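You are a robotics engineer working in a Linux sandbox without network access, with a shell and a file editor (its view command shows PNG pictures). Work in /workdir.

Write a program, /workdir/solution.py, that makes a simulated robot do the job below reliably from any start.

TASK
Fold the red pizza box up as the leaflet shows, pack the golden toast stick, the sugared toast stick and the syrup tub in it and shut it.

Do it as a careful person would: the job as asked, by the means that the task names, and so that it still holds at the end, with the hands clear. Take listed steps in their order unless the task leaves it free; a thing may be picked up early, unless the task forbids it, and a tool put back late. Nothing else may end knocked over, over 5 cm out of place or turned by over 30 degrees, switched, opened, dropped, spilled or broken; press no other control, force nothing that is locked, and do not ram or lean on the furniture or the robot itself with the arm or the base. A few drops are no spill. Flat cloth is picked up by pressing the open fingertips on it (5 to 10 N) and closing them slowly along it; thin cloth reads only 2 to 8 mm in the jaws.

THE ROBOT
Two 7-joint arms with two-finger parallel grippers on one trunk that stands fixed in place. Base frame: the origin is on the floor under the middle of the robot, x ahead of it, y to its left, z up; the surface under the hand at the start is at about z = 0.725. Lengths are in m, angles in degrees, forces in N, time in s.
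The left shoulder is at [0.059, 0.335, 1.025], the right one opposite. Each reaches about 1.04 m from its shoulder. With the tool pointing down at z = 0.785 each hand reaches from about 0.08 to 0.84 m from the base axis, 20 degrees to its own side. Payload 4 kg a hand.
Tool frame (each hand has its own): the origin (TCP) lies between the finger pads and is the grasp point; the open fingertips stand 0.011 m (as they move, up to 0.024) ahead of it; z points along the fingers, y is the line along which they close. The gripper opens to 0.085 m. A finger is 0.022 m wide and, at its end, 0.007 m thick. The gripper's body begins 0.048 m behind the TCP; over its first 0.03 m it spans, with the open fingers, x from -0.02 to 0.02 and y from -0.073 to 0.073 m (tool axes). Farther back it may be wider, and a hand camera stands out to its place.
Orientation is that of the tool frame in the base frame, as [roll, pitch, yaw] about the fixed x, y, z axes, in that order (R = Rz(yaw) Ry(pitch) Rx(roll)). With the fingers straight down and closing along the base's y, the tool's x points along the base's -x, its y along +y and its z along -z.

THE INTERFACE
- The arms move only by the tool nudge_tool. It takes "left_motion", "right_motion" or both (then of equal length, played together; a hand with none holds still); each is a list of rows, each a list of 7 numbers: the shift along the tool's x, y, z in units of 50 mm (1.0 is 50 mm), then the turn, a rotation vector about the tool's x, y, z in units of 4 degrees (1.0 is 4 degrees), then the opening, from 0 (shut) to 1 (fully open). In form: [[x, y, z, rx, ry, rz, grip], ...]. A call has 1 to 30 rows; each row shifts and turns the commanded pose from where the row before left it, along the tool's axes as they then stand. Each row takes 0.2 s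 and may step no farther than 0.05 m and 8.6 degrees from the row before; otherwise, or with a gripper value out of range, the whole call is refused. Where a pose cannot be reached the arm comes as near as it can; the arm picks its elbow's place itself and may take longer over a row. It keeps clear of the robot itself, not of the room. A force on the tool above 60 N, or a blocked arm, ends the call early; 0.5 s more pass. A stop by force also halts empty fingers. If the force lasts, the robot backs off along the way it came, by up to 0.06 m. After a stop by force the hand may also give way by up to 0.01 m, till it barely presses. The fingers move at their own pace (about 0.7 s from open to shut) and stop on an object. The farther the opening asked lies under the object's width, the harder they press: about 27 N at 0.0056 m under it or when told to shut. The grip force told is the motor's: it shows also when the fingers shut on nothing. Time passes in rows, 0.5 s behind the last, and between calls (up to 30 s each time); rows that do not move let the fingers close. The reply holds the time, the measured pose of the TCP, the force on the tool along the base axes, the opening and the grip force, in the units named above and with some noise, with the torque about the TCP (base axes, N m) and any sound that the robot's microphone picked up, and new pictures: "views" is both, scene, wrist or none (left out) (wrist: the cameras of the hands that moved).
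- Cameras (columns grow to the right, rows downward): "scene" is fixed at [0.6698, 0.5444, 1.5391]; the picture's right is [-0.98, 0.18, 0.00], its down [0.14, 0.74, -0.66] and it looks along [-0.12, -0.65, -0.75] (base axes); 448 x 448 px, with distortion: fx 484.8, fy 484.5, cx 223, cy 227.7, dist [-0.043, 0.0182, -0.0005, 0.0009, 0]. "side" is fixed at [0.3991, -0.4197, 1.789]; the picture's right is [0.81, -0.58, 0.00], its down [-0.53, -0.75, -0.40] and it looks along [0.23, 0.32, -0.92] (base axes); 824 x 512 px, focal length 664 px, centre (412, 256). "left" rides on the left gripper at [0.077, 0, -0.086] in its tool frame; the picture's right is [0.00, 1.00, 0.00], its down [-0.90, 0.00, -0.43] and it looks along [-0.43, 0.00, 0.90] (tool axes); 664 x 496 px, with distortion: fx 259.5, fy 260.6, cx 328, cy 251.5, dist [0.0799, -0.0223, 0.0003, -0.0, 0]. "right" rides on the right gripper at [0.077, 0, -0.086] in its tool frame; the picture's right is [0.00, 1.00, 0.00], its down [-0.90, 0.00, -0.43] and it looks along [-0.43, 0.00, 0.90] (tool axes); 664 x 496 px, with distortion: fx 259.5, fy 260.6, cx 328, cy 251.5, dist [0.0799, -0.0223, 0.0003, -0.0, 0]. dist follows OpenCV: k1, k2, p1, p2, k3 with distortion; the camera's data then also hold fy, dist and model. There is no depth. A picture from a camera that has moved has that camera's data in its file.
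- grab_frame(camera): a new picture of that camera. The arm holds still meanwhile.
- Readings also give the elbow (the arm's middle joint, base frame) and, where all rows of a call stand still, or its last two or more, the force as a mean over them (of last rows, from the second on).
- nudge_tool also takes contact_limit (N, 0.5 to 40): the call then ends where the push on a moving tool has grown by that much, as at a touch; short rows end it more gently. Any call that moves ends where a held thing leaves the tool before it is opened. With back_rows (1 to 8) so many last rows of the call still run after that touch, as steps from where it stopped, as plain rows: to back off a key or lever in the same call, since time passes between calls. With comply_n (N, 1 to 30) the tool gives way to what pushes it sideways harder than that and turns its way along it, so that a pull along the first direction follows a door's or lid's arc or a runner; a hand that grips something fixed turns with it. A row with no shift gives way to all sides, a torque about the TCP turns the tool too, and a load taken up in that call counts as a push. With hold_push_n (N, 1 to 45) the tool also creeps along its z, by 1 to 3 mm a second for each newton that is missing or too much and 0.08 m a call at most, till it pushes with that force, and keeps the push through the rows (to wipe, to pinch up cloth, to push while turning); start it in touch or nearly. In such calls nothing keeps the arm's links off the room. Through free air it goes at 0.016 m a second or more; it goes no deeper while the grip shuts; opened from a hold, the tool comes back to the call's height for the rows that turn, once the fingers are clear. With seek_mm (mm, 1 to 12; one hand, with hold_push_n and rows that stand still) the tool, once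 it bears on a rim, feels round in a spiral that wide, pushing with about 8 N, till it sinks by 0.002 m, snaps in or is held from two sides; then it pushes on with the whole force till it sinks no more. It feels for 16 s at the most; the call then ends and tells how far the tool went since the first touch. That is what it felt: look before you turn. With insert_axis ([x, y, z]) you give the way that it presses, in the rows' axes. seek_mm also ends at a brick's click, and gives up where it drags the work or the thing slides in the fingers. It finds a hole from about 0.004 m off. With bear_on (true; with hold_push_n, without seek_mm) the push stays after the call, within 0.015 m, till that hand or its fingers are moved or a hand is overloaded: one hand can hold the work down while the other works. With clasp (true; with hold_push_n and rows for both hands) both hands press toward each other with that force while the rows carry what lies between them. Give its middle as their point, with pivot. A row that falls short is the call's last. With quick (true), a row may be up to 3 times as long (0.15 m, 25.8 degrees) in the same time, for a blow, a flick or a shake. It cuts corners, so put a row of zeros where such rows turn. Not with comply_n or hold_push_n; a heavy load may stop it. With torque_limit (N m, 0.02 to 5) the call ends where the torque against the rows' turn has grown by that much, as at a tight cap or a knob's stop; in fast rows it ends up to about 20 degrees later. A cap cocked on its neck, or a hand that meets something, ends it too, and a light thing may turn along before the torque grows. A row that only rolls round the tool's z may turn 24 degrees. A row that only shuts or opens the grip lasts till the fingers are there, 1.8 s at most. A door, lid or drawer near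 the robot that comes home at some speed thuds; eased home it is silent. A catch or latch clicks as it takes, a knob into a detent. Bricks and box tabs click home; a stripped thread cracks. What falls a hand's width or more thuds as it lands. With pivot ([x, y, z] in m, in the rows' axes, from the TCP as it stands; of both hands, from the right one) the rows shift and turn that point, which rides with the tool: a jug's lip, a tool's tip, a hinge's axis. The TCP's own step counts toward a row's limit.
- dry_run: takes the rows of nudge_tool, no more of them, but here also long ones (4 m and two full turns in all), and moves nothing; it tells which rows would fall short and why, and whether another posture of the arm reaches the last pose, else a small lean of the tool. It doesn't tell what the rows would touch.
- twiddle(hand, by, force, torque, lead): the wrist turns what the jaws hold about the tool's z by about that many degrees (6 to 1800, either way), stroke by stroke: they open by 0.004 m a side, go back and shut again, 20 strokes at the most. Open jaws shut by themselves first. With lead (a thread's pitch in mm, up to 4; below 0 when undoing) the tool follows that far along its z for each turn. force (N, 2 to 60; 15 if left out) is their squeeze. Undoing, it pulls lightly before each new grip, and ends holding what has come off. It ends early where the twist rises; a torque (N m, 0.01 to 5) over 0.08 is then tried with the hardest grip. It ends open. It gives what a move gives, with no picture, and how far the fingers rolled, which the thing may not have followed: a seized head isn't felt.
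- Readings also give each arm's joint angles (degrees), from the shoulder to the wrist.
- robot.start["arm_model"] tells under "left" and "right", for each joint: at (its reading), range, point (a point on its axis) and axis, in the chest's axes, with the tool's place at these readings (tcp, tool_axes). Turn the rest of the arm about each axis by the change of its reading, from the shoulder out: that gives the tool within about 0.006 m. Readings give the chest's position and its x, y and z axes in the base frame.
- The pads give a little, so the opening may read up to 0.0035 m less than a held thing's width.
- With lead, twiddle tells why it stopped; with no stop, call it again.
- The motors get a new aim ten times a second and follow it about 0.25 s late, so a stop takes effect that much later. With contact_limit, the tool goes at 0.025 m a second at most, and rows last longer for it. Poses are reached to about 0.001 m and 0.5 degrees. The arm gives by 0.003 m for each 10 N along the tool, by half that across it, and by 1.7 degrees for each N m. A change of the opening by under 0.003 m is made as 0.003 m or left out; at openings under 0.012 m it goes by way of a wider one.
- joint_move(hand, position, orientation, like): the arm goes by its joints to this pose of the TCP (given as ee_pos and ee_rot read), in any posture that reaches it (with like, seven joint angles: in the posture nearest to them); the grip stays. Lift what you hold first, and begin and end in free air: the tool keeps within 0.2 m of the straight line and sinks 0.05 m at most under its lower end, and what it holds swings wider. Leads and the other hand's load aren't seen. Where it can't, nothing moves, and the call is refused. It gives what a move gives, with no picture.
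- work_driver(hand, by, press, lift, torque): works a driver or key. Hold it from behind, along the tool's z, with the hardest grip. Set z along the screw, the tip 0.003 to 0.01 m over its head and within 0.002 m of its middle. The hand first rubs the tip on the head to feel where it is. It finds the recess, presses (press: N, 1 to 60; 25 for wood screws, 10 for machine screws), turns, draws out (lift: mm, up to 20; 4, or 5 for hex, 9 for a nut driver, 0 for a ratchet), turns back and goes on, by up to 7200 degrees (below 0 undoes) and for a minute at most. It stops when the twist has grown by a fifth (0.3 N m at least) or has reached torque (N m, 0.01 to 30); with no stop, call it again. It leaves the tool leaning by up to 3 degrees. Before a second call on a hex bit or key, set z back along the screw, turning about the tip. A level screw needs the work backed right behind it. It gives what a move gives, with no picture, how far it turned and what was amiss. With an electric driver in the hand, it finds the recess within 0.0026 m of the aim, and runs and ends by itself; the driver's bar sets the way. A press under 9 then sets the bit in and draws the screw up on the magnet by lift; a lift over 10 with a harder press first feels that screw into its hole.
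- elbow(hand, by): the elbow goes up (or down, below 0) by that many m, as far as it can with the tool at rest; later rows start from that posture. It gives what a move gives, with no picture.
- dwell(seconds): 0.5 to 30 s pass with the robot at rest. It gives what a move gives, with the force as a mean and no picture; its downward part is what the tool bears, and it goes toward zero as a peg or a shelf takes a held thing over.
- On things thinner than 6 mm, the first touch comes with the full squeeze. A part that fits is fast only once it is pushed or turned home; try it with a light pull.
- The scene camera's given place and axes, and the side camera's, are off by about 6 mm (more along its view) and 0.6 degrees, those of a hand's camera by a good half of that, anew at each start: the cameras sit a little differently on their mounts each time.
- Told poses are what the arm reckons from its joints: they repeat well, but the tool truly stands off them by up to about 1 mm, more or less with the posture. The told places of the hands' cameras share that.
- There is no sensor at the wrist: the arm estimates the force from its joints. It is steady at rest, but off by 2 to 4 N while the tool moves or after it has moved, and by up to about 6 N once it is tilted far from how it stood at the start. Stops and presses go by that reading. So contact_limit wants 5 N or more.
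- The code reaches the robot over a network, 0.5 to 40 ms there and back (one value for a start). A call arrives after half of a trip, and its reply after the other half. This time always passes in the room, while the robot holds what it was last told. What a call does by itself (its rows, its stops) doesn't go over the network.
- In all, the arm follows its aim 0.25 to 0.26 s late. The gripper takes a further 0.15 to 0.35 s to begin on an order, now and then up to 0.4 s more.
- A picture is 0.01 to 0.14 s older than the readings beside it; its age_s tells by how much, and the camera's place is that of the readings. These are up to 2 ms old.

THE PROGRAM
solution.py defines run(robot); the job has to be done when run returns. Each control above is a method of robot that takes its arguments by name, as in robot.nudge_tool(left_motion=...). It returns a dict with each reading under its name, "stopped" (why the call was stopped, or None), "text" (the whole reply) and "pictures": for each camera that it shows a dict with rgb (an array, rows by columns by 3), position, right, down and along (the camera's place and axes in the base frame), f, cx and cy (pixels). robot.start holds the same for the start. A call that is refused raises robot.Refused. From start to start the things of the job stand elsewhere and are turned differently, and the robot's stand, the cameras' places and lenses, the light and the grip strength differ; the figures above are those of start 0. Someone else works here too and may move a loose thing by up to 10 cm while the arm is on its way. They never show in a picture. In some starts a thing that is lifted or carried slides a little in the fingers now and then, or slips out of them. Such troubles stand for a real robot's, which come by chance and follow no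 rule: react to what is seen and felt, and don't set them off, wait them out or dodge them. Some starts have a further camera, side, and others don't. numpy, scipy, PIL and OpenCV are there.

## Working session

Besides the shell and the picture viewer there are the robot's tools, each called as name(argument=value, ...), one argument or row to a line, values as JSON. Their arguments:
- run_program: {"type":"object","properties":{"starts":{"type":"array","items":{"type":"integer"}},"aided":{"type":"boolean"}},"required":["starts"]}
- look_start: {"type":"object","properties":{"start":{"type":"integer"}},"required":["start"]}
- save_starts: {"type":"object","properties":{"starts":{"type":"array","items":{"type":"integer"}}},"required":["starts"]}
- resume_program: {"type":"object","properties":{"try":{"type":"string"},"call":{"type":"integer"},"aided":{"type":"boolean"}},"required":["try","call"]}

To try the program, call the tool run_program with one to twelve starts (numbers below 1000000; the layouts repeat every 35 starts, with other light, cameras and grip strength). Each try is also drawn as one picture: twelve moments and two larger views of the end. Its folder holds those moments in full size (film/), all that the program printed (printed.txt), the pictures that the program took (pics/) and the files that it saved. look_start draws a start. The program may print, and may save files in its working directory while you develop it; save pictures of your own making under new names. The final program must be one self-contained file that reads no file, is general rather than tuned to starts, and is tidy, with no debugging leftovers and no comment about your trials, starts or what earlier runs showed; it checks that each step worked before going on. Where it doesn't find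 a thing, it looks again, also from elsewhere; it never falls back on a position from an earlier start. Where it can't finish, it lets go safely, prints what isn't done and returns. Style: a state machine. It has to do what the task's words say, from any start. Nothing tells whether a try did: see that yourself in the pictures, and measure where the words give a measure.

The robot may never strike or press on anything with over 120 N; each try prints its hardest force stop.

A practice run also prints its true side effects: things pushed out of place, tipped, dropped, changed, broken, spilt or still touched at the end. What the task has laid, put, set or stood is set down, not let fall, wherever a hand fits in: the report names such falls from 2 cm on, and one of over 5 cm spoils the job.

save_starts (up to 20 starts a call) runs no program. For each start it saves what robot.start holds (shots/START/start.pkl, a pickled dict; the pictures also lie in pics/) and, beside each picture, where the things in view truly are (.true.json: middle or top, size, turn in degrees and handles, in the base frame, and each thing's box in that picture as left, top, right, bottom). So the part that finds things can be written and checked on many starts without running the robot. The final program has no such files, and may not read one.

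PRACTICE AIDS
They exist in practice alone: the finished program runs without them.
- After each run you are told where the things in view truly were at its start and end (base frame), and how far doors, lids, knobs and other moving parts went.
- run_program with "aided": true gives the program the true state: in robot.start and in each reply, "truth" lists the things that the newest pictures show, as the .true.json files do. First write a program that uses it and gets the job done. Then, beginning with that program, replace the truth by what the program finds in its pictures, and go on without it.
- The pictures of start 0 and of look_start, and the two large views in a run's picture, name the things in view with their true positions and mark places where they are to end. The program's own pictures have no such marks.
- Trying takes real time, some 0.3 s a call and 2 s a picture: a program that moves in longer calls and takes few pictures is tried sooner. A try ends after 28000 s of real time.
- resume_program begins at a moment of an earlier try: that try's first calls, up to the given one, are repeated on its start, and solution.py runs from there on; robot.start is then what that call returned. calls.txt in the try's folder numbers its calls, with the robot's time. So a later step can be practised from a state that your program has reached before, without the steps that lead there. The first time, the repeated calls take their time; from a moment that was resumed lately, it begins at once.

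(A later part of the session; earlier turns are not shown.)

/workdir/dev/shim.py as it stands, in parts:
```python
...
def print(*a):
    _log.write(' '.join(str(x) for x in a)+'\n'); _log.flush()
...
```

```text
truly, parts that move: red pizza box left back ear turns from 90 (shut) to 0 (open) degrees: 0 at the start, -21.1 to 148.9 on the way, 89.4 at the end; red pizza box left side turns from 90 (shut) to 0 (open) degrees: -0 at the start, -0 to 143.9 on the way, 89.5 at the end; red pizza box back wall turns from 90 (shut) to 0 (open) degrees: -0 at the start, -1 to 90.6 on the way, 87.7 at the end; red pizza box left lid wing turns from 90 (shut) to 0 (open) degrees: 0 at the start, 0 to 166.3 on the way, 91.4 at the end; red pizza box left front ear turns from 90 (shut) to 0 (open) degrees: -0 at the start, -21.1 to 150.6 on the way, 89.6 at the end; red pizza box lid turns from 90 (shut) to 0 (open) degrees: 0 at the start, -1.2 to 92.2 on the way, 92.2 at the end; red pizza box front wall turns from 90 (shut) to 0 (open) degrees: -0 at the start, -0.2 to 90.7 on the way, 89.5 at the end; red pizza box lid flap turns from 90 (shut) to 0 (open) degrees: 0 at the start, 0 to 105.1 on the way, 87.5 at the end
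The box is folded, packed and shut.

start 333: the program ran to its end; ended at 724 s after 386 calls; force stops 0; side effects: none; picture: runs/091_start333/film.png
truly, at the start (base frame, m): red pizza box middle [0.514, -0.193, 0.726], turned -152.0 degrees; golden toast stick middle [0.539, 0.106, 0.743], turned -84.0 degrees; red pizza box inside top [0.515, -0.195, 0.728], turned -152.0 degrees; sugared toast stick middle [0.599, 0.108, 0.743], turned -93.0 degrees; syrup tub middle [0.664, 0.111, 0.747], turned -88.0 degrees; purple straw middle [0.57, 0.25, 0.8], turned 0.0 degrees; yellow straw middle [0.62, 0.25, 0.8], turned 0.0 degrees; green straw middle [0.67, 0.25, 0.8], turned 0.0 degrees; straw holder middle [0.62, 0.25, 0.741], turned 0.0 degrees; purple straw cap middle [0.555, 0.32, 0.735], turned -90.0 degrees; red pizza box back wall middle [0.565, -0.288, 0.726], turned to -0.0 degrees (shut 90.0, open 0.0); red pizza box right back ear middle [0.475, -0.336, 0.726], turned to 0.0 degrees (shut 90.0, open 0.0); green straw cap middle [0.62, 0.32, 0.735], turned -90.0 degrees; serving slate middle [0.604, 0.108, 0.729], turned -88.0 degrees; red pizza box lid middle [0.613, -0.377, 0.726], turned to 0.0 degrees (shut 90.0, open 0.0); red pizza box right lid wing middle [0.534, -0.424, 0.726], turned to 0.0 degrees (shut 90.0, open 0.0)
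truly, at the end (base frame, m): red pizza box middle [0.514, -0.09, 0.726], turned 179.0 degrees; golden toast stick middle [0.564, -0.092, 0.738], turned -92.0 degrees; red pizza box inside top [0.514, -0.092, 0.728], turned 179.0 degrees; sugared toast stick middle [0.52, -0.09, 0.738], turned -91.0 degrees; syrup tub middle [0.478, -0.09, 0.742], turned 2.0 degrees; red pizza box lid middle [0.514, -0.096, 0.778], turned to 91.0 degrees (shut 90.0, open 0.0); purple straw middle [0.57, 0.25, 0.8], turned 0.0 degrees; red pizza box right lid wing middle [0.445, -0.091, 0.758], turned to 96.6 degrees (shut 90.0, open 0.0); red pizza box wall top middle [0.516, -0.011, 0.778], turned to 88.6 degrees (shut 90.0, open 0.0); red pizza box right side middle [0.438, -0.089, 0.752], turned to 89.2 degrees (shut 90.0, open 0.0); red pizza box right back ear middle [0.465, -0.168, 0.752], turned to 89.5 degrees (shut 90.0, open 0.0); red pizza box lid flap middle [0.515, -0.019, 0.757], turned to 89.0 degrees (shut 90.0, open 0.0); red pizza box right front ear middle [0.468, -0.011, 0.752], turned to 89.6 degrees (shut 90.0, open 0.0); red pizza box back wall middle [0.513, -0.172, 0.752], turned to 88.9 degrees (shut 90.0, open 0.0); red pizza box inner wall middle [0.516, -0.015, 0.752], turned to 90.6 degrees (shut 90.0, open 0.0); yellow straw middle [0.62, 0.25, 0.8], turned 0.0 degrees
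truly, parts that move: red pizza box back wall turns from 90 (shut) to 0 (open) degrees: -0 at the start, -1.4 to 90.5 on the way, 88.9 at the end; red pizza box right back ear turns from 90 (shut) to 0 (open) degrees: 0 at the start, -21.6 to 161.1 on the way, 89.5 at the end; red pizza box lid turns from 90 (shut) to 0 (open) degrees: 0 at the start, -1 to 91 on the way, 91 at the end; red pizza box right lid wing turns from 90 (shut) to 0 (open) degrees: 0 at the start, 0 to 165.1 on the way, 96.6 at the end; red pizza box right side turns from 90 (shut) to 0 (open) degrees: -0 at the start, -0 to 144 on the way, 89.2 at the end; red pizza box left back ear turns from 90 (shut) to 0 (open) degrees: 0 at the start, -14.1 to 148.1 on the way, 89.5 at the end; red pizza box right front ear turns from 90 (shut) to 0 (open) degrees: -0 at the start, -21.7 to 154.8 on the way, 89.6 at the end; red pizza box front wall turns from 90 (shut) to 0 (open) degrees: -0 at the start, -0.2 to 90.6 on the way, 89.4 at the end
The box is folded, packed and shut.

start 334: the program ran to its end; ended at 714 s after 390 calls; force stops 0; side effects: none; picture: runs/091_start334/film.png
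truly, at the start (base frame, m): red pizza box middle [0.569, -0.146, 0.726], turned 144.0 degrees; golden toast stick middle [0.663, 0.168, 0.743], turned 96.0 degrees; red pizza box inside top [0.568, -0.147, 0.728], turned 144.0 degrees; sugared toast stick middle [0.603, 0.166, 0.743], turned 87.0 degrees; syrup tub middle [0.538, 0.163, 0.747], turned 92.0 degrees; purple straw middle [0.62, 0.3, 0.8], turned 0.0 degrees; yellow straw middle [0.67, 0.3, 0.8], turned 0.0 degrees; green straw middle [0.72, 0.3, 0.8], turned 0.0 degrees; purple straw cap middle [0.605, 0.37, 0.735], turned -90.0 degrees; red pizza box back wall middle [0.505, -0.232, 0.726], turned to -0.0 degrees (shut 90.0, open 0.0); straw holder middle [0.67, 0.3, 0.741], turned 0.0 degrees; red pizza box lid middle [0.445, -0.314, 0.726], turned to 0.0 degrees (shut 90.0, open 0.0); red pizza box right back ear middle [0.424, -0.171, 0.726], turned to 0.0 degrees (shut 90.0, open 0.0); green straw cap middle [0.67, 0.37, 0.735], turned -90.0 degrees; red pizza box left back ear middle [0.588, -0.292, 0.726], turned to 0.0 degrees (shut 90.0, open 0.0); serving slate middle [0.598, 0.165, 0.729], turned 92.0 degrees
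truly, at the end (base frame, m): red pizza box middle [0.514, -0.066, 0.726], turned 178.0 degrees; golden toast stick middle [0.562, -0.071, 0.738], turned 86.0 degrees; red pizza box inside top [0.514, -0.068, 0.728], turned 178.0 degrees; sugared toast stick middle [0.518, -0.066, 0.738], turned 88.0 degrees; syrup tub middle [0.476, -0.066, 0.742], turned -180.0 degrees; red pizza box lid middle [0.514, -0.073, 0.777], turned to 92.3 degrees (shut 90.0, open 0.0); red pizza box right lid wing middle [0.444, -0.067, 0.757], turned to 96.7 degrees (shut 90.0, open 0.0); red pizza box wall top middle [0.516, 0.012, 0.778], turned to 88.8 degrees (shut 90.0, open 0.0); red pizza box right side middle [0.437, -0.064, 0.752], turned to 89.3 degrees (shut 90.0, open 0.0); red pizza box right back ear middle [0.463, -0.143, 0.752], turned to 89.5 degrees (shut 90.0, open 0.0); red pizza box lid flap middle [0.516, 0.004, 0.755], turned to 87.6 degrees (shut 90.0, open 0.0); red pizza box back wall middle [0.511, -0.149, 0.752], turned to 88.3 degrees (shut 90.0, open 0.0); red pizza box right front ear middle [0.469, 0.014, 0.752], turned to 89.6 degrees (shut 90.0, open 0.0); red pizza box inner wall middle [0.516, 0.008, 0.752], turned to 90.4 degrees (shut 90.0, open 0.0); red pizza box front wall middle [0.517, 0.016, 0.752], turned to 89.4 degrees (shut 90.0, open 0.0); red pizza box left lid wing middle [0.585, -0.072, 0.757], turned to 91.2 degrees (shut 90.0, open 0.0)
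truly, parts that move: red pizza box back wall turns from 90 (shut) to 0 (open) degrees: -0 at the start, -1.4 to 90.6 on the way, 88.3 at the end; red pizza box lid turns from 90 (shut) to 0 (open) degrees: 0 at the start, -1.5 to 92.3 on the way, 92.3 at the end; red pizza box right back ear turns from 90 (shut) to 0 (open) degrees: 0 at the start, -22.7 to 159.9 on the way, 89.5 at the end; red pizza box left back ear turns from 90 (shut) to 0 (open) degrees: 0 at the start, -17.2 to 149.4 on the way, 89.5 at the end; red pizza box right lid wing turns from 90 (shut) to 0 (open) degrees: 0 at the start, 0 to 165.4 on the way, 96.7 at the end; red pizza box left lid wing turns from 90 (shut) to 0 (open) degrees: 0 at the start, 0 to 162.5 on the way, 91.2 at the end; red pizza box right side turns from 90 (shut) to 0 (open) degrees: -0 at the start, -0 to 144.4 on the way, 89.3 at the end; red pizza box left side turns from 90 (shut) to 0 (open) degrees: -0 at the start, -0 to 142.4 on the way, 89.5 at the end
The box is folded, packed and shut.
```

```bash
cd /workdir; cat runs/091_start325/printed.txt; ls runs/091_start325 runs/091_start325/pics | head -80; sed -n 330,410p runs/091_start325/calls.txt | cut -c1-220
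```

```text
pack: stopped in row 17 (left hand): the force on the tool changed by as much as was asked; the commanded pose now lies on the row's line, as far along as the tool got
The box is folded, packed and shut.
runs/091_start325:
calls.txt
film
film.png
pics
printed.txt
solution.py

runs/091_start325/pics:
000_left.json
000_left.png
000_right.json
000_right.png
000_scene.json
000_scene.png
000_side.json
000_side.png
002_right.json
002_right.png
004_left.json
004_left.png
006_scene.json
006_scene.png
015_right.json
015_right.png
020_right.json
020_right.png
026_left.json
026_left.png
031_left.json
031_left.png
037_right.json
037_right.png
041_right.json
041_right.png
051_right.json
051_right.png
057_right.json
057_right.png
061_right.json
061_right.png
070_right.json
070_right.png
082_right.json
082_right.png
087_right.json
087_right.png
095_right.json
095_right.png
101_right.json
101_right.png
105_right.json
105_right.png
114_right.json
114_right.png
125_right.json
125_right.png
129_right.json
129_right.png
134_right.json
134_right.png
149_right.json
149_right.png
153_left.json
153_left.png
171_right.json
171_right.png
176_right.json
176_right.png
180_left.json
180_left.png
184_left.json
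184_left.png
193_left.json
193_left.png
201_right.json
201_right.png
206_left.json
206_left.png
228_right.json
330 614.4 s grab_frame
331 615.1 s nudge_tool
332 619.0 s nudge_tool
333 620.6 s nudge_tool
334 621.9 s nudge_tool
335 623.6 s nudge_tool
336 624.7 s nudge_tool
337 628.6 s joint_move
338 631.0 s joint_move
339 631.9 s nudge_tool
340 634.6 s nudge_tool
341 635.4 s nudge_tool
342 635.4 s grab_frame
343 636.6 s nudge_tool
344 637.3 s nudge_tool
345 637.3 s grab_frame
346 638.5 s nudge_tool
347 639.2 s nudge_tool
348 639.2 s grab_frame
349 640.7 s nudge_tool
350 641.4 s nudge_tool
351 641.4 s grab_frame
352 642.2 s nudge_tool
353 647.7 s nudge_tool
354 649.4 s nudge_tool
355 650.5 s nudge_tool
356 653.6 s nudge_tool
357 655.0 s nudge_tool
358 655.0 s grab_frame
359 657.6 s nudge_tool
360 658.9 s nudge_tool
361 661.6 s nudge_tool
362 662.5 s nudge_tool
363 664.3 s nudge_tool
364 665.0 s nudge_tool
365 665.0 s grab_frame
366 666.1 s nudge_tool
367 668.3 s nudge_tool
368 669.0 s nudge_tool
369 669.0 s grab_frame
370 670.5 s nudge_tool
371 671.2 s nudge_tool
372 671.2 s grab_frame
373 672.0 s nudge_tool
374 677.5 s nudge_tool
375 679.2 s nudge_tool
376 680.3 s nudge_tool
377 685.1 s nudge_tool
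378 685.8 s nudge_tool
379 685.8 s grab_frame
380 688.1 s nudge_tool
381 690.6 s nudge_tool
382 691.5 s nudge_tool
383 695.0 s nudge_tool
384 695.7 s nudge_tool
385 695.7 s grab_frame
386 696.8 s nudge_tool
387 701.3 s nudge_tool
388 702.0 s nudge_tool
389 702.1 s grab_frame
390 704.7 s nudge_tool
391 708.8 s nudge_tool
392 710.5 s nudge_tool
393 713.0 s nudge_tool
394 718.9 s nudge_tool
395 720.9 s nudge_tool
396 723.6 s nudge_tool
397 725.4 s nudge_tool
398 726.2 s nudge_tool
399 731.5 s nudge_tool
400 734.0 s nudge_tool
401 735.0 s nudge_tool
402 739.3 s nudge_tool
403 740.0 s nudge_tool
404 740.0 s grab_frame
405 741.1 s nudge_tool
406 742.4 s nudge_tool
407 743.1 s nudge_tool
408 743.1 s grab_frame
```

```bash
cd /workdir; grep -n "def " solution.py | sed -n 1,200p; grep -n "def pack" -A110 solution.py | sed -n 1,220p
```

```text
30:def sind(a):
34:def cosd(a):
38:def wrap(a, middle=0):
42:def heading(a):
46:def bearing(v):
50:def turn(rotvec):
54:def tip_ahead(width):
62:    def __init__(self, p, bearing, lean, width):
68:    def from_axes(cls, p, R, width):
74:    def toward(self, other, t):
78:    def but(self, shift=(0, 0, 0), width=None):
81:    def above(self, height):
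85:    def tip(self, at=(0, 0)):
92:    def __init__(self, x, y, yaw):
95:    def out(self, p):
98:    def into(self, p):
101:    def sub(self, x, y, yaw):
104:    def pose(self, tip, camera, lean=0, toward=0, width=0, at=(0, 0)):
118:    def __init__(self, picture, mount):
132:    def mask_fingers(self, pose):
140:    def against_wood(self):
149:    def camera(self):
153:    def project(self, points):
164:    def shows(self, pixels, border=3):
168:    def sample(image, pixels):
172:def table_grid(centre, half, cell, z):
179:def spun(image, angle):
185:def best_match(evidence, template, angles):
206:    def __init__(self, parent, outline):
223:def cut_blank():
224:    def strip(parent, y0, x0, y1, x1):
258:    def __init__(self, x, y, yaw):
262:    def frame(self):
265:    def put(self, frame):
268:    def placed(self):
278:    def cast(self, eye, targets):
292:    def borders(self, view):
315:    def locate(self, names, flat):
321:    def observe(self, view, reach):
346:    def fit(self, views, folds=(), mounts=(), reaches=(20, 12, 7, 4, 3, 2), without=()):
361:            def misses():
378:    def agreement(self, view, reach=2):
383:    def merit(self, view):
392:    def measure(self, view, folds):
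412:    def search(self, views, centre, half, turns):
436:def find_slate(views):
456:    def __init__(self, name, length, width, golden, seen_at, grip, berth, push=0):
469:    def find(self, view, area, halves, least):
502:    def centre_on(self, view, tint):
513:def order_of_food():
535:    def __init__(self, robot):
542:    def call(self, control, **arguments):
548:    def measured(self, hand, width=None):
554:    def opening(self, hand):
557:    def squeeze(self, hand):
560:    def force(self, hand):
563:    def view(self, camera):
570:    def within_reach(self, hand, pose):
580:    def lookout(self, hand, place, camera):
585:    def rows_through(self, stations, step, spin):
596:    def go(self, left=(), right=(), step=45, spin=7.6, carrying=False, **limits):
625:    def row(a, b):
629:    def move(self, hand, poses, **options):
632:    def bearing_down(self, hand, pose, force):
637:    def press(self, hand, pose, force):
643:    def rise(self, height=100):
647:    def release(self):
654:    def withdraw(self):
659:    def home(self):
669:    def station(self, left=None, right=None):
675:        def aside(pose):
694:def at_edge(hinge, r, z, lean=0):
702:    def __init__(self, robot):
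708:    def run(self):
717:    def attempt(self, what, limit=4):
723:    def worked(self, panels):
727:    def let_go(self):
735:    def undone(self):
741:    def sight(self, hand, folds=()):
754:    def look(self, hand, folds=()):
760:    def inspect(self, y, folds=(), height=170):
769:    def get_set(self, hand, **poses):
782:    def clear_of_slate(self, radius, limit):
784:        def distance(y):
792:    def slide(self):
797:        def on_card(frame, z):
807:    def haul(self, s):
814:        def astride(frame, z, width):
825:    def ready(self, y, folds=(), height=170):
839:    def pin(self, hand, spot, force, pusher):
843:        def above(frame, z=100):
849:    def pry(self, hand, hinge, width):
870:    def overfold(self, hinge, width, angle):
872:        def arc(a):
885:    def crease(self, panel, crease, width, angle, spot, expected):
897:    def tuck_ear(self, hand, s, t):
902:        def at(x, y, z):
905:        def behind(e, z=14, r=42):
919:    def survey(self):
936:    def calibrate(self):
951:    def fold_sides(self):
963:    def fold_ears(self):
977:    def raise_front(self):
991:        def arc(a):
1001:    def roll_front(self):
1009:        def inner_finger(frame, y, z, lean=20, width=66, outward=0):
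1012:        def on_inner_wall(wall, roll):
1039:    def latch(self, frame):
1043:        def pinch(z, width=0):
1046:        def on_top(z, y=-76):
1066:    def check_tray(self):
1073:    def crease_lid(self):
1086:    def raise_back(self):
1095:        def on_wing(frame, a, width=0, up=0):
1108:    def pack(self):
1122:    def shut(self):
1135:        def pusher(y, z, lean):
1138:        def backer(y, z, lean=45, width=0):
1141:        def steerer(y, z, lean=0):
1144:        def behind(a):
1149:        def on_lid(e, r, lean=32):
1175:    def check_lid(self):
1188:    def in_berth(self, food):
1194:    def grasp(self, food, z, width):
1201:    def spot(self, food):
1213:    def gauge(self, food):
1231:    def pick(self, food, perched):
1246:    def carry(self, poses, **options):
1260:    def lay(self, food):
1264:        def over(y, z, opening=width, x=food.berth):
1279:    def put_back(self):
1288:def run(robot):
1108:    def pack(self):
1109-        """Lay the next thing in its berth, and see that it is there."""
1110-        food = next((food for food in self.food if not food.packed), None)
1111-        if not food:
1112-            return self.shut
1113-        tries = self.attempt(f'packing the {food.name}', 6)
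1114-        self.spot(food)
1115-        if not self.in_berth(food):
1116-            self.pick(food, perched=tries > 1 and self.gauge(food))
1117-            self.lay(food)
1118-        self.arms.station(left=self.card.frame.pose((0, -40, 130), 90, width=OPEN))
1119-        food.packed = food.find(self.look('left'), self.card.frame, (66, 66), CLEAR) and self.in_berth(food)
1120-        return self.pack
1121-
1122-    def shut(self):
1123-        """Push the lid over from behind; the left hand steadies the tray and then steers the flap in."""
1124-        arms, card = self.arms, self.card
1125-        self.inspect(100 * cosd(card.state['back wall']), LID_PANELS, 240)
1126-        wall, lid, flap = (card.state[panel] for panel in LID_PANELS)
1127-        if wall > 78 and wall + lid > 173 and flap > 35:
1128-            return None
1129-        self.attempt('shutting the lid', 3)
1130-        frame = card.frame
1131-        flap_root, flap_end = frame.into(card.locate(np.array(['flap'] * 2), np.array([(0, 286, 0.), (0, 328, 0.)])))
1132-        rear = max(flap_root[1], flap_end[1], 130) + 24
1133-        slope = bearing(flap_root[1:] - (81.5, 0))
1134-
1135-        def pusher(y, z, lean):
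1136-            return frame.pose((0, y, z), 180, lean, 90, OPEN, (0, -46))
1137-
1138-        def backer(y, z, lean=45, width=0):
1139-            return frame.pose((0, y, z), 180, lean, 90, width, (0, width / 2))
1140-
1141-        def steerer(y, z, lean=0):
1142-            return frame.pose((0, y, z), -90, lean, -90, at=(-11, 0))
1143-
1144-        def behind(a):
1145-            lean = np.interp(a, (45, 90), (8, 32))
1146-            u = max(a, 90 - lean)
1147-            return pusher(86.5 + 207 * cosd(a) - 22 * cosd(u), 207 * sind(a) - 22 * sind(u), lean)
1148-
1149-        def on_lid(e, r, lean=32):
1150-            return pusher(81.5 - r * cosd(e) + np.interp(e, (30, 90), (2, 8)) * sind(e),
1151-                          53 + r * sind(e) + 2 * cosd(e), lean)
1152-
1153-        if lid < 28:
1154-            start = pusher(rear, 240, 8), pusher(rear, flap_root[2] - 30, 8)
1155-            raising = [behind(a) for a in np.linspace(min(slope - 4, 85), 92, 9)]
1156-            lowering = [on_lid(e, r) for e, r in ((85, 100), (75, 72), (62, 66), (50, 67), (42, 68), (34, 69),
1157-                                                  (27, 70), (20, 71))]
1158-        else:  # a lid that has been bent before gives too soon, so one finger stands the wall up and backs it
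1159-            start = backer(rear, 240), backer(rear, 24)
1160-            raising = [backer(90 + 46 * cosd(a), max(24, 46 * sind(a) - 4)) for a in range(30, 91, 6)]
1161-            lowering = [backer(*place) for place in ((90, 49), (88, 49, 45, 15), (87, 48, 45, 35), (87, 44, 42, 60),
1162-                                                     (87, 38, 36, OPEN)) for _ in range(3)] + [on_lid(20, 75)]
1163-        arms.station(steerer(-95, 110, 35), start[0])
1164-        arms.go(left=[steerer(-95, 42, 35), steerer(-84, 42, 35)], right=[start[1]], step=30)
1165-        arms.move('right', raising, step=25)
1166-        arms.move('right', lowering, step=10, contact_limit=30)
1167-        arms.move('left', [steerer(-115, 45, 35), steerer(-112, 66)], step=25)
1168-        arms.move('left', [steerer(y, z) for y, z in ((-98, 66), (-90, 62), (-82, 59), (-74, 58), (-68, 58))], step=5)
1169-        arms.move('right', [on_lid(e, 76, 16 + 0.8 * e) for e in (15, 10, 6)], step=3)
1170-        arms.move('left', [steerer(-110, 62)])
1171-        arms.move('right', [on_lid(-1.5, 76, 18)] * 22, step=3)
1172-        arms.move('right', [arms.aim['right'].but(frame.R @ shift) for shift in ((0, 10, 30), (0, 30, 130))], step=15)
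1173-        return self.check_lid
1174-
1175-    def check_lid(self):
1176-        """A lid whose flap has gone in stays shut; any other springs half open."""
1177-        card, merits = self.card, {}
1178-        self.arms.station(right=self.arms.lookout('right', card.frame.origin + (-45, 0, 240 - TABLE), 0))
1179-        view = self.arms.view('right')
1180-        for angles in [(88, 92, 88)] + [(wall, 50, 50) for wall in range(30, 72, 3)]:
1181-            card.state.update(zip(LID_PANELS, angles))
1182-            merits[angles] = card.merit(view)
1183-        card.state.update(zip(LID_PANELS, max(merits, key=merits.get)))
1184-        return self.shut
1185-
1186-    # ------------------------------------------------------------ handling the food
1187-
1188-    def in_berth(self, food):
1189-        """Whether the thing lies in the tray where it belongs, clear of the walls."""
1190-        ends = [(side * (food.length - food.width) / 2, 0, 0) for side in (-1, 1)]
1191-        x, y, _ = self.card.frame.into(food.frame.out(ends)).T
1192-        return np.abs(x - food.berth - food.push).max() < 11 and np.abs(y).max() + food.width / 2 < 68
1193-
1194-    def grasp(self, food, z, width):
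1195-        """The left hand astride the thing, its camera toward the box and its lower fingertip `z` over the floor."""
1196-        yaw = 270 if food.round else wrap(2 * food.frame.yaw, 540) / 2
1197-        pose = Frame(*food.frame.origin[:2], yaw).pose((0, 0, food.floor + z), 0, width=width)
1198-        pose = self.arms.within_reach('left', pose)
1199-        return pose.but((0, 0, (width / 2 + 7) * abs(pose.R[2, 1]) + 11 * abs(pose.R[2, 0])))
1200-
1201-    def spot(self, food):
1202-        """Find the thing with the left hand's camera: where it was last, on the slate, or round about."""
1203-        centre = food.frame or self.slate
1204-        areas = ((centre, (30, 30)), (self.slate, SLATE_HALVES), (centre, (150, 150)), (self.slate, (220, 180)))
1205-        lookouts = ((0, 50, 170, 270), (45, 0, 200, 180), (-45, 0, 260, 360), (0, -60, 260, 270))
1206-        for contrast, (x, y, z, camera) in product((CLEAR, FAINT), lookouts):
1207-            self.arms.station(left=self.arms.lookout('left', centre.origin + (x, y, z - TABLE), camera))
1208-            view = self.arms.view('left')
1209-            if any(food.find(view, *area, contrast) for area in areas[food.frame is None:]):
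1210-                return
1211-        raise Trouble(f'the {food.name} is not to be found')
1212-
1213-    def gauge(self, food):
1214-        """A thing that fell may lean on a wall. Sight its middle from two sides, and tell whether it lies high."""
1215-        over, eyes, rays, yaws = self.grasp(food, 150, OPEN), [], [], []
1216-        for side in (-60, 60):
1217-            self.arms.move('left', [over.but(over.R @ (-45, side, 0))])
1218-            view = self.arms.view('left')
```

```bash
cd /workdir; sed -n 1228,1295p solution.py; ls runs/091_start325/pics | grep png | awk -F_ '$1>320'; python3 - <<'E'
from PIL import Image, ImageDraw
import glob,os
fs=sorted(f for f in glob.glob('runs/091_start325/pics/*_left.png') if int(os.path.basename(f)[:3])>=320)
print(fs)
W,H=442,330
n=len(fs); cols=4; rows=(n+cols-1)//cols
im=Image.new('RGB',(cols*W,rows*H))
for i,f in enumerate(fs):
    t=Image.open(f).convert('RGB').resize((W,H)); ImageDraw.Draw(t).text((5,5),os.path.basename(f),fill=(255,255,0))
    im.paste(t,((i%cols)*W,(i//cols)*H))
im.save('tmp/m325.png')
E
```

```text
            food.floor = z
        return food.floor == z

    def pick(self, food, perched):
        """Look once more from close by, go down softly and close on the thing till the fingers hold it."""
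        arms, wide = self.arms, food.width + 14
        arms.move('left', [self.grasp(food, 160, wide), self.grasp(food, 65, wide)])
        if not perched and not food.find(arms.view('left'), food.frame, (14, 14), FAINT):
            raise Snag(f'the {food.name} is not where it was')
        arms.move('left', [self.grasp(food, 33, wide)])
        arms.move('left', [self.grasp(food, 3, wide)], step=1.2, contact_limit=30 if perched else 6)
        for width in food.grip - np.array([0, 0, 3, 3, 6, 6]):
            arms.move('left', [self.grasp(food, 3, width)] * 6)
            if arms.squeeze('left') > 2:
                self.held = food
                return
        raise Snag(f'the fingers closed on nothing at the {food.name}')

    def carry(self, poses, **options):
        """Move what the left hand holds; if it slips, note where to look for it."""
        arms = self.arms
        try:
            arms.move('left', poses, carrying=True, **options)
        finally:
            if arms.squeeze('left') < LOOSE:
                arms.move('left', [arms.aim['left']] * 5)  # the fingers may yet catch it
            if arms.squeeze('left') < LOOSE:
                food, self.held = self.held, None
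                food.frame, food.floor = Frame(*arms.measured('left').p[:2], 0), CARD
        if not self.held:
            raise Snag('the food slipped')

    def lay(self, food):
        """Carry the thing low to the tray, lift it over the wall and set it down in its berth."""
        arms, width, high = self.arms, self.arms.aim['left'].width, max(72, food.floor + 64)

        def over(y, z, opening=width, x=food.berth):
            return self.card.frame.pose((x, y, z), 180 if food.round else 90, width=opening)

        self.carry([self.grasp(food, z, width) for z in (10, 40)], step=20)
        far = self.card.frame.into(food.frame.origin)[1] < -160
        rise = [over(-150, 48), over(-140, high)] if far else [arms.aim['left'].above(high)]
        self.carry(rise + [over(0, high)], step=30, spin=6)
        self.look('left')
        self.carry([over(0, z) for z in (high, 30, 12, 6.5, 6.5)], step=15)
        x, free = food.berth + food.push, food.width + 6
        if food.push:
            self.carry([over(0, 6.5, x=x)], step=5)
        arms.move('left', [over(0, 6.5, free, x)] * 4 + [over(0, 35, free, x), over(0, 100, free, x)], step=25)
        food.frame, food.floor, self.held = self.card.frame.sub(x, 0, 90), CARD, None

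    def put_back(self):
        """Return what the left hand holds to where it was taken from."""
        arms, food, self.held = self.arms, self.held, None
        if food:
            poses = [self.grasp(food, z, arms.aim['left'].width) for z in (66, 15, 3, 3)]
            opened = self.grasp(food, 3, food.width + 14)
            arms.move('left', [arms.aim['left'].above(72)] + poses + [opened] * 4, step=20)


def run(robot):
    job = Job(robot)
    try:
        job.run()
        print('The box is folded, packed and shut.')
    except Trouble as trouble:
        job.let_go()
        print(f'Stopped: {trouble}. Not done: {", ".join(job.undone())}.')
325_right.png
329_right.png
334_right.png
346_right.png
351_left.png
354_left.png
361_left.png
367_left.png
372_left.png
375_left.png
387_left.png
390_left.png
393_left.png
396_left.png
404_left.png
411_left.png
415_left.png
418_left.png
426_left.png
432_left.png
436_right.png
452_right.png
456_right.png
['runs/091_start325/pics/351_left.png', 'runs/091_start325/pics/354_left.png', 'runs/091_start325/pics/361_left.png', 'runs/091_start325/pics/367_left.png', 'runs/091_start325/pics/372_left.png', 'runs/091_start325/pics/375_left.png', 'runs/091_start325/pics/387_left.png', 'runs/091_start325/pics/390_left.png', 'runs/091_start325/pics/393_left.png', 'runs/091_start325/pics/396_left.png', 'runs/091_start325/pics/404_left.png', 'runs/091_start325/pics/411_left.png', 'runs/091_start325/pics/415_left.png', 'runs/091_start325/pics/418_left.png', 'runs/091_start325/pics/426_left.png', 'runs/091_start325/pics/432_left.png']
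```

View /workdir/tmp/m325.png

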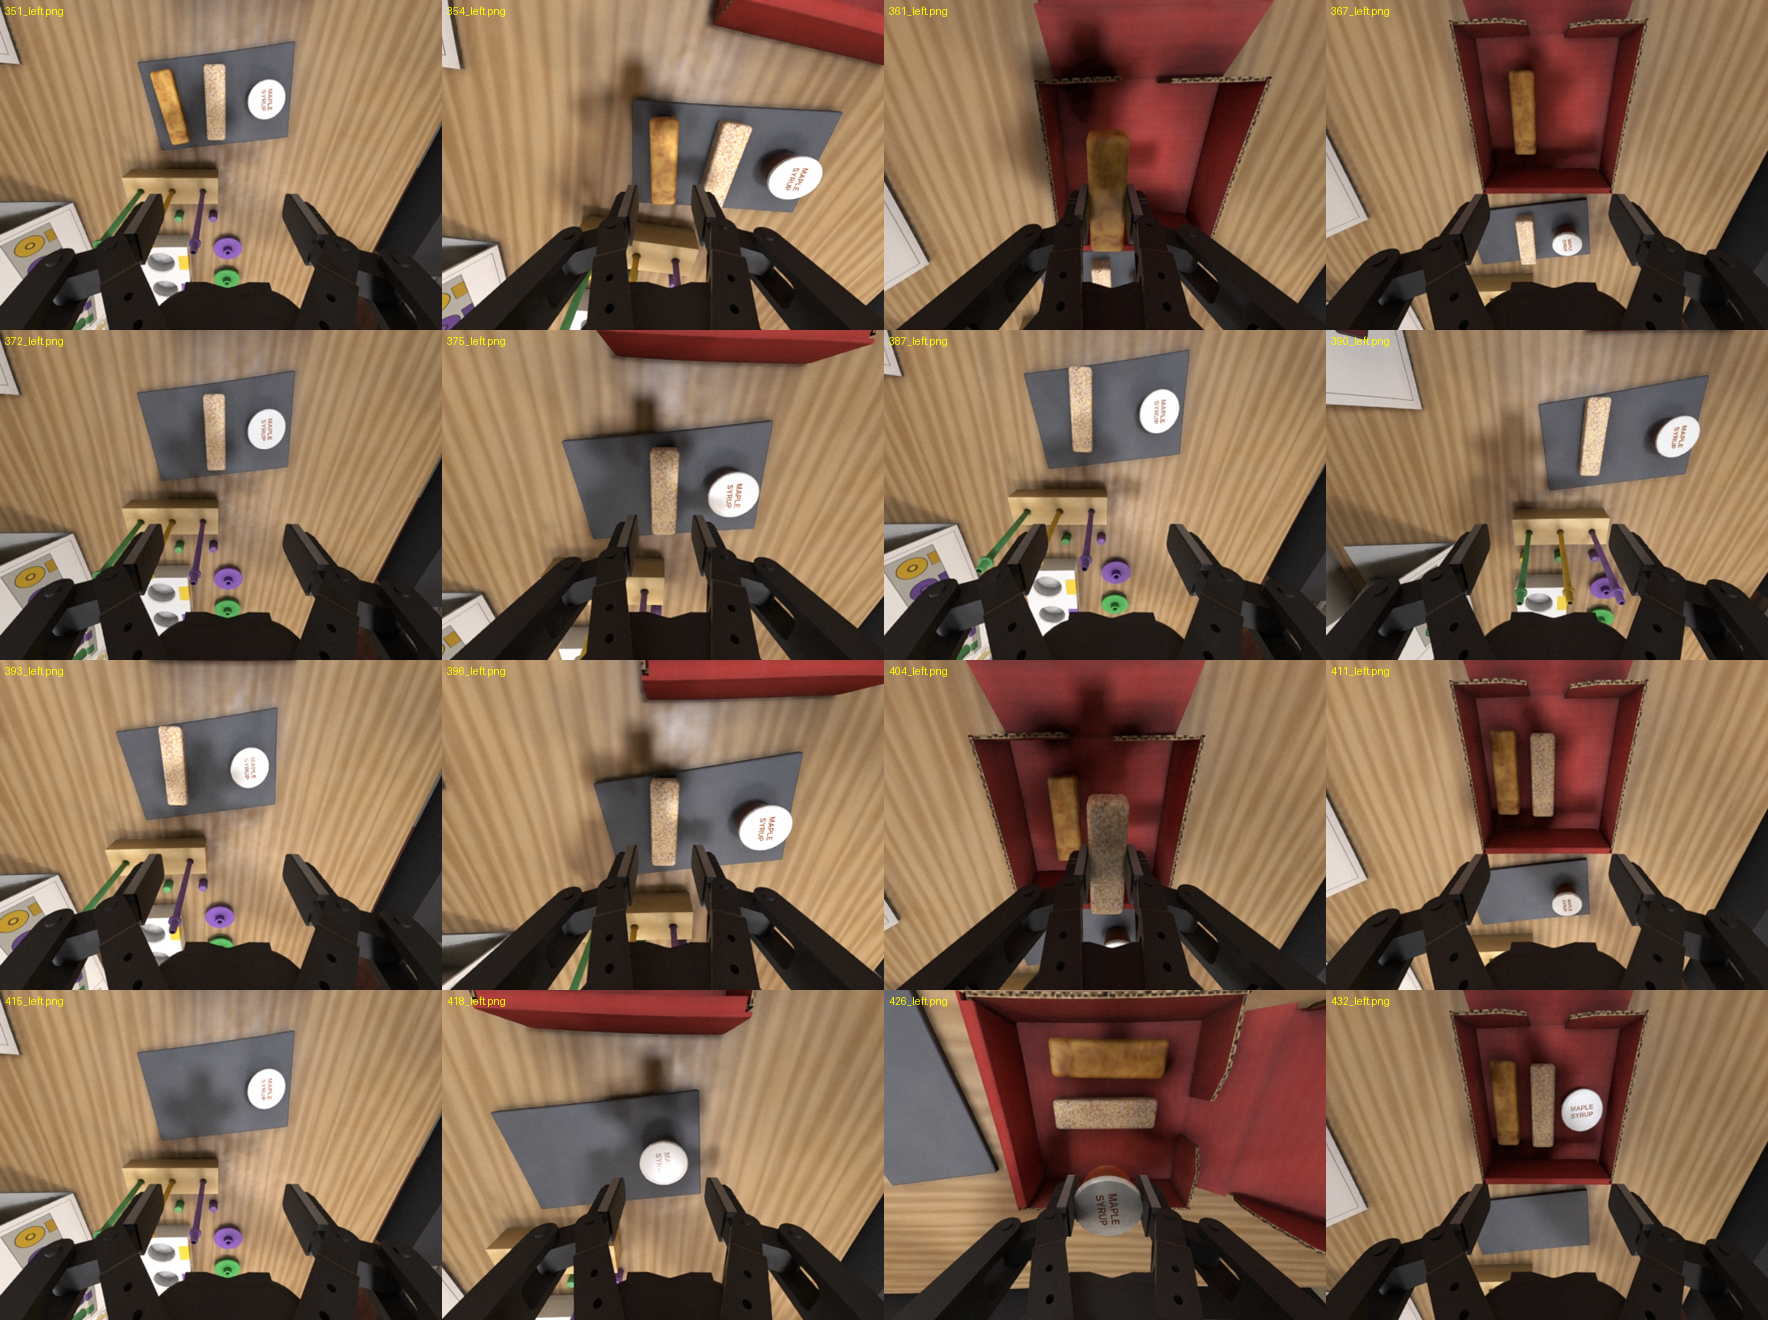

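```bash
cd /workdir; cmp solution.py dev/final_v3.py && cmp solution.py runs/091_start334/solution.py && echo "final = tested"; grep -n -i -E "open\(|pickle|truth|imread|np\.load|debug|start [0-9]" solution.py; echo ---; cat runs/089_*/printed.txt runs/090_*/printed.txt runs/091_*/printed.txt | sort | uniq -c; echo ---; for d in runs/0[5-8]*; do n=$(echo $d | sed 's/.*start//'); if ! grep -q truth $d/solution.py 2>/dev/null; then echo "$d $(md5sum < $d/solution.py | cut -c1-6) $(tail -1 $d/printed.txt | cut -c1-90)"; fi; done | grep -v '^runs/089' | tail -70
```

```text
final = tested
---
     35 The box is folded, packed and shut.
      1 pack: stopped in row 17 (left hand): the force on the tool changed by as much as was asked; the commanded pose now lies on the row's line, as far along as the tool got
      3 pack: the syrup tub is not where it was
---
runs/053_start2 b5c0b7 The box is folded, packed and shut.
runs/053_start9 b5c0b7 The box is folded, packed and shut.
runs/067_start100 8cd4ec The box is folded, packed and shut.
runs/067_start101 8cd4ec The box is folded, packed and shut.
runs/067_start102 8cd4ec The box is folded, packed and shut.
runs/067_start103 8cd4ec The box is folded, packed and shut.
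runs/067_start104 8cd4ec The box is folded, packed and shut.
runs/067_start105 8cd4ec The box is folded, packed and shut.
runs/068_start106 8cd4ec The box is folded, packed and shut.
runs/068_start107 8cd4ec The box is folded, packed and shut.
runs/068_start108 8cd4ec Stopped: the golden toast stick is not to be found. Not done: packing the golden toast sti
runs/068_start109 8cd4ec The box is folded, packed and shut.
runs/068_start110 8cd4ec The box is folded, packed and shut.
runs/068_start111 8cd4ec The box is folded, packed and shut.
runs/070_start108 b88c47 right_ee_p
runs/071_start108 b88c47 right_e
runs/072_start108 b88c47 right_ee_po
runs/080_start112 b6a79a The box is folded, packed and shut.
runs/080_start113 b6a79a The box is folded, packed and shut.
runs/080_start114 b6a79a The box is folded, packed and shut.
runs/080_start115 b6a79a The box is folded, packed and shut.
runs/080_start116 b6a79a The box is folded, packed and shut.
runs/080_start117 b6a79a The box is folded, packed and shut.
runs/080_start118 b6a79a The box is folded, packed and shut.
runs/080_start119 b6a79a The box is folded, packed and shut.
runs/080_start120 b6a79a The box is folded, packed and shut.
runs/080_start121 b6a79a The box is folded, packed and shut.
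runs/080_start122 b6a79a The box is folded, packed and shut.
runs/080_start123 b6a79a The box is folded, packed and shut.
runs/081_start124 b6a79a The box is folded, packed and shut.
runs/081_start125 b6a79a The box is folded, packed and shut.
runs/081_start126 b6a79a The box is folded, packed and shut.
runs/081_start127 b6a79a The box is folded, packed and shut.
runs/081_start128 b6a79a The box is folded, packed and shut.
runs/081_start129 b6a79a The box is folded, packed and shut.
runs/081_start130 b6a79a The box is folded, packed and shut.
runs/081_start131 b6a79a The box is folded, packed and shut.
runs/081_start132 b6a79a The box is folded, packed and shut.
runs/081_start133 b6a79a Stopped: getting past snags failed 12 times. Not done: folding the box, packing the golden
runs/081_start134 b6a79a The box is folded, packed and shut.
runs/081_start143 b6a79a The box is folded, packed and shut.
```

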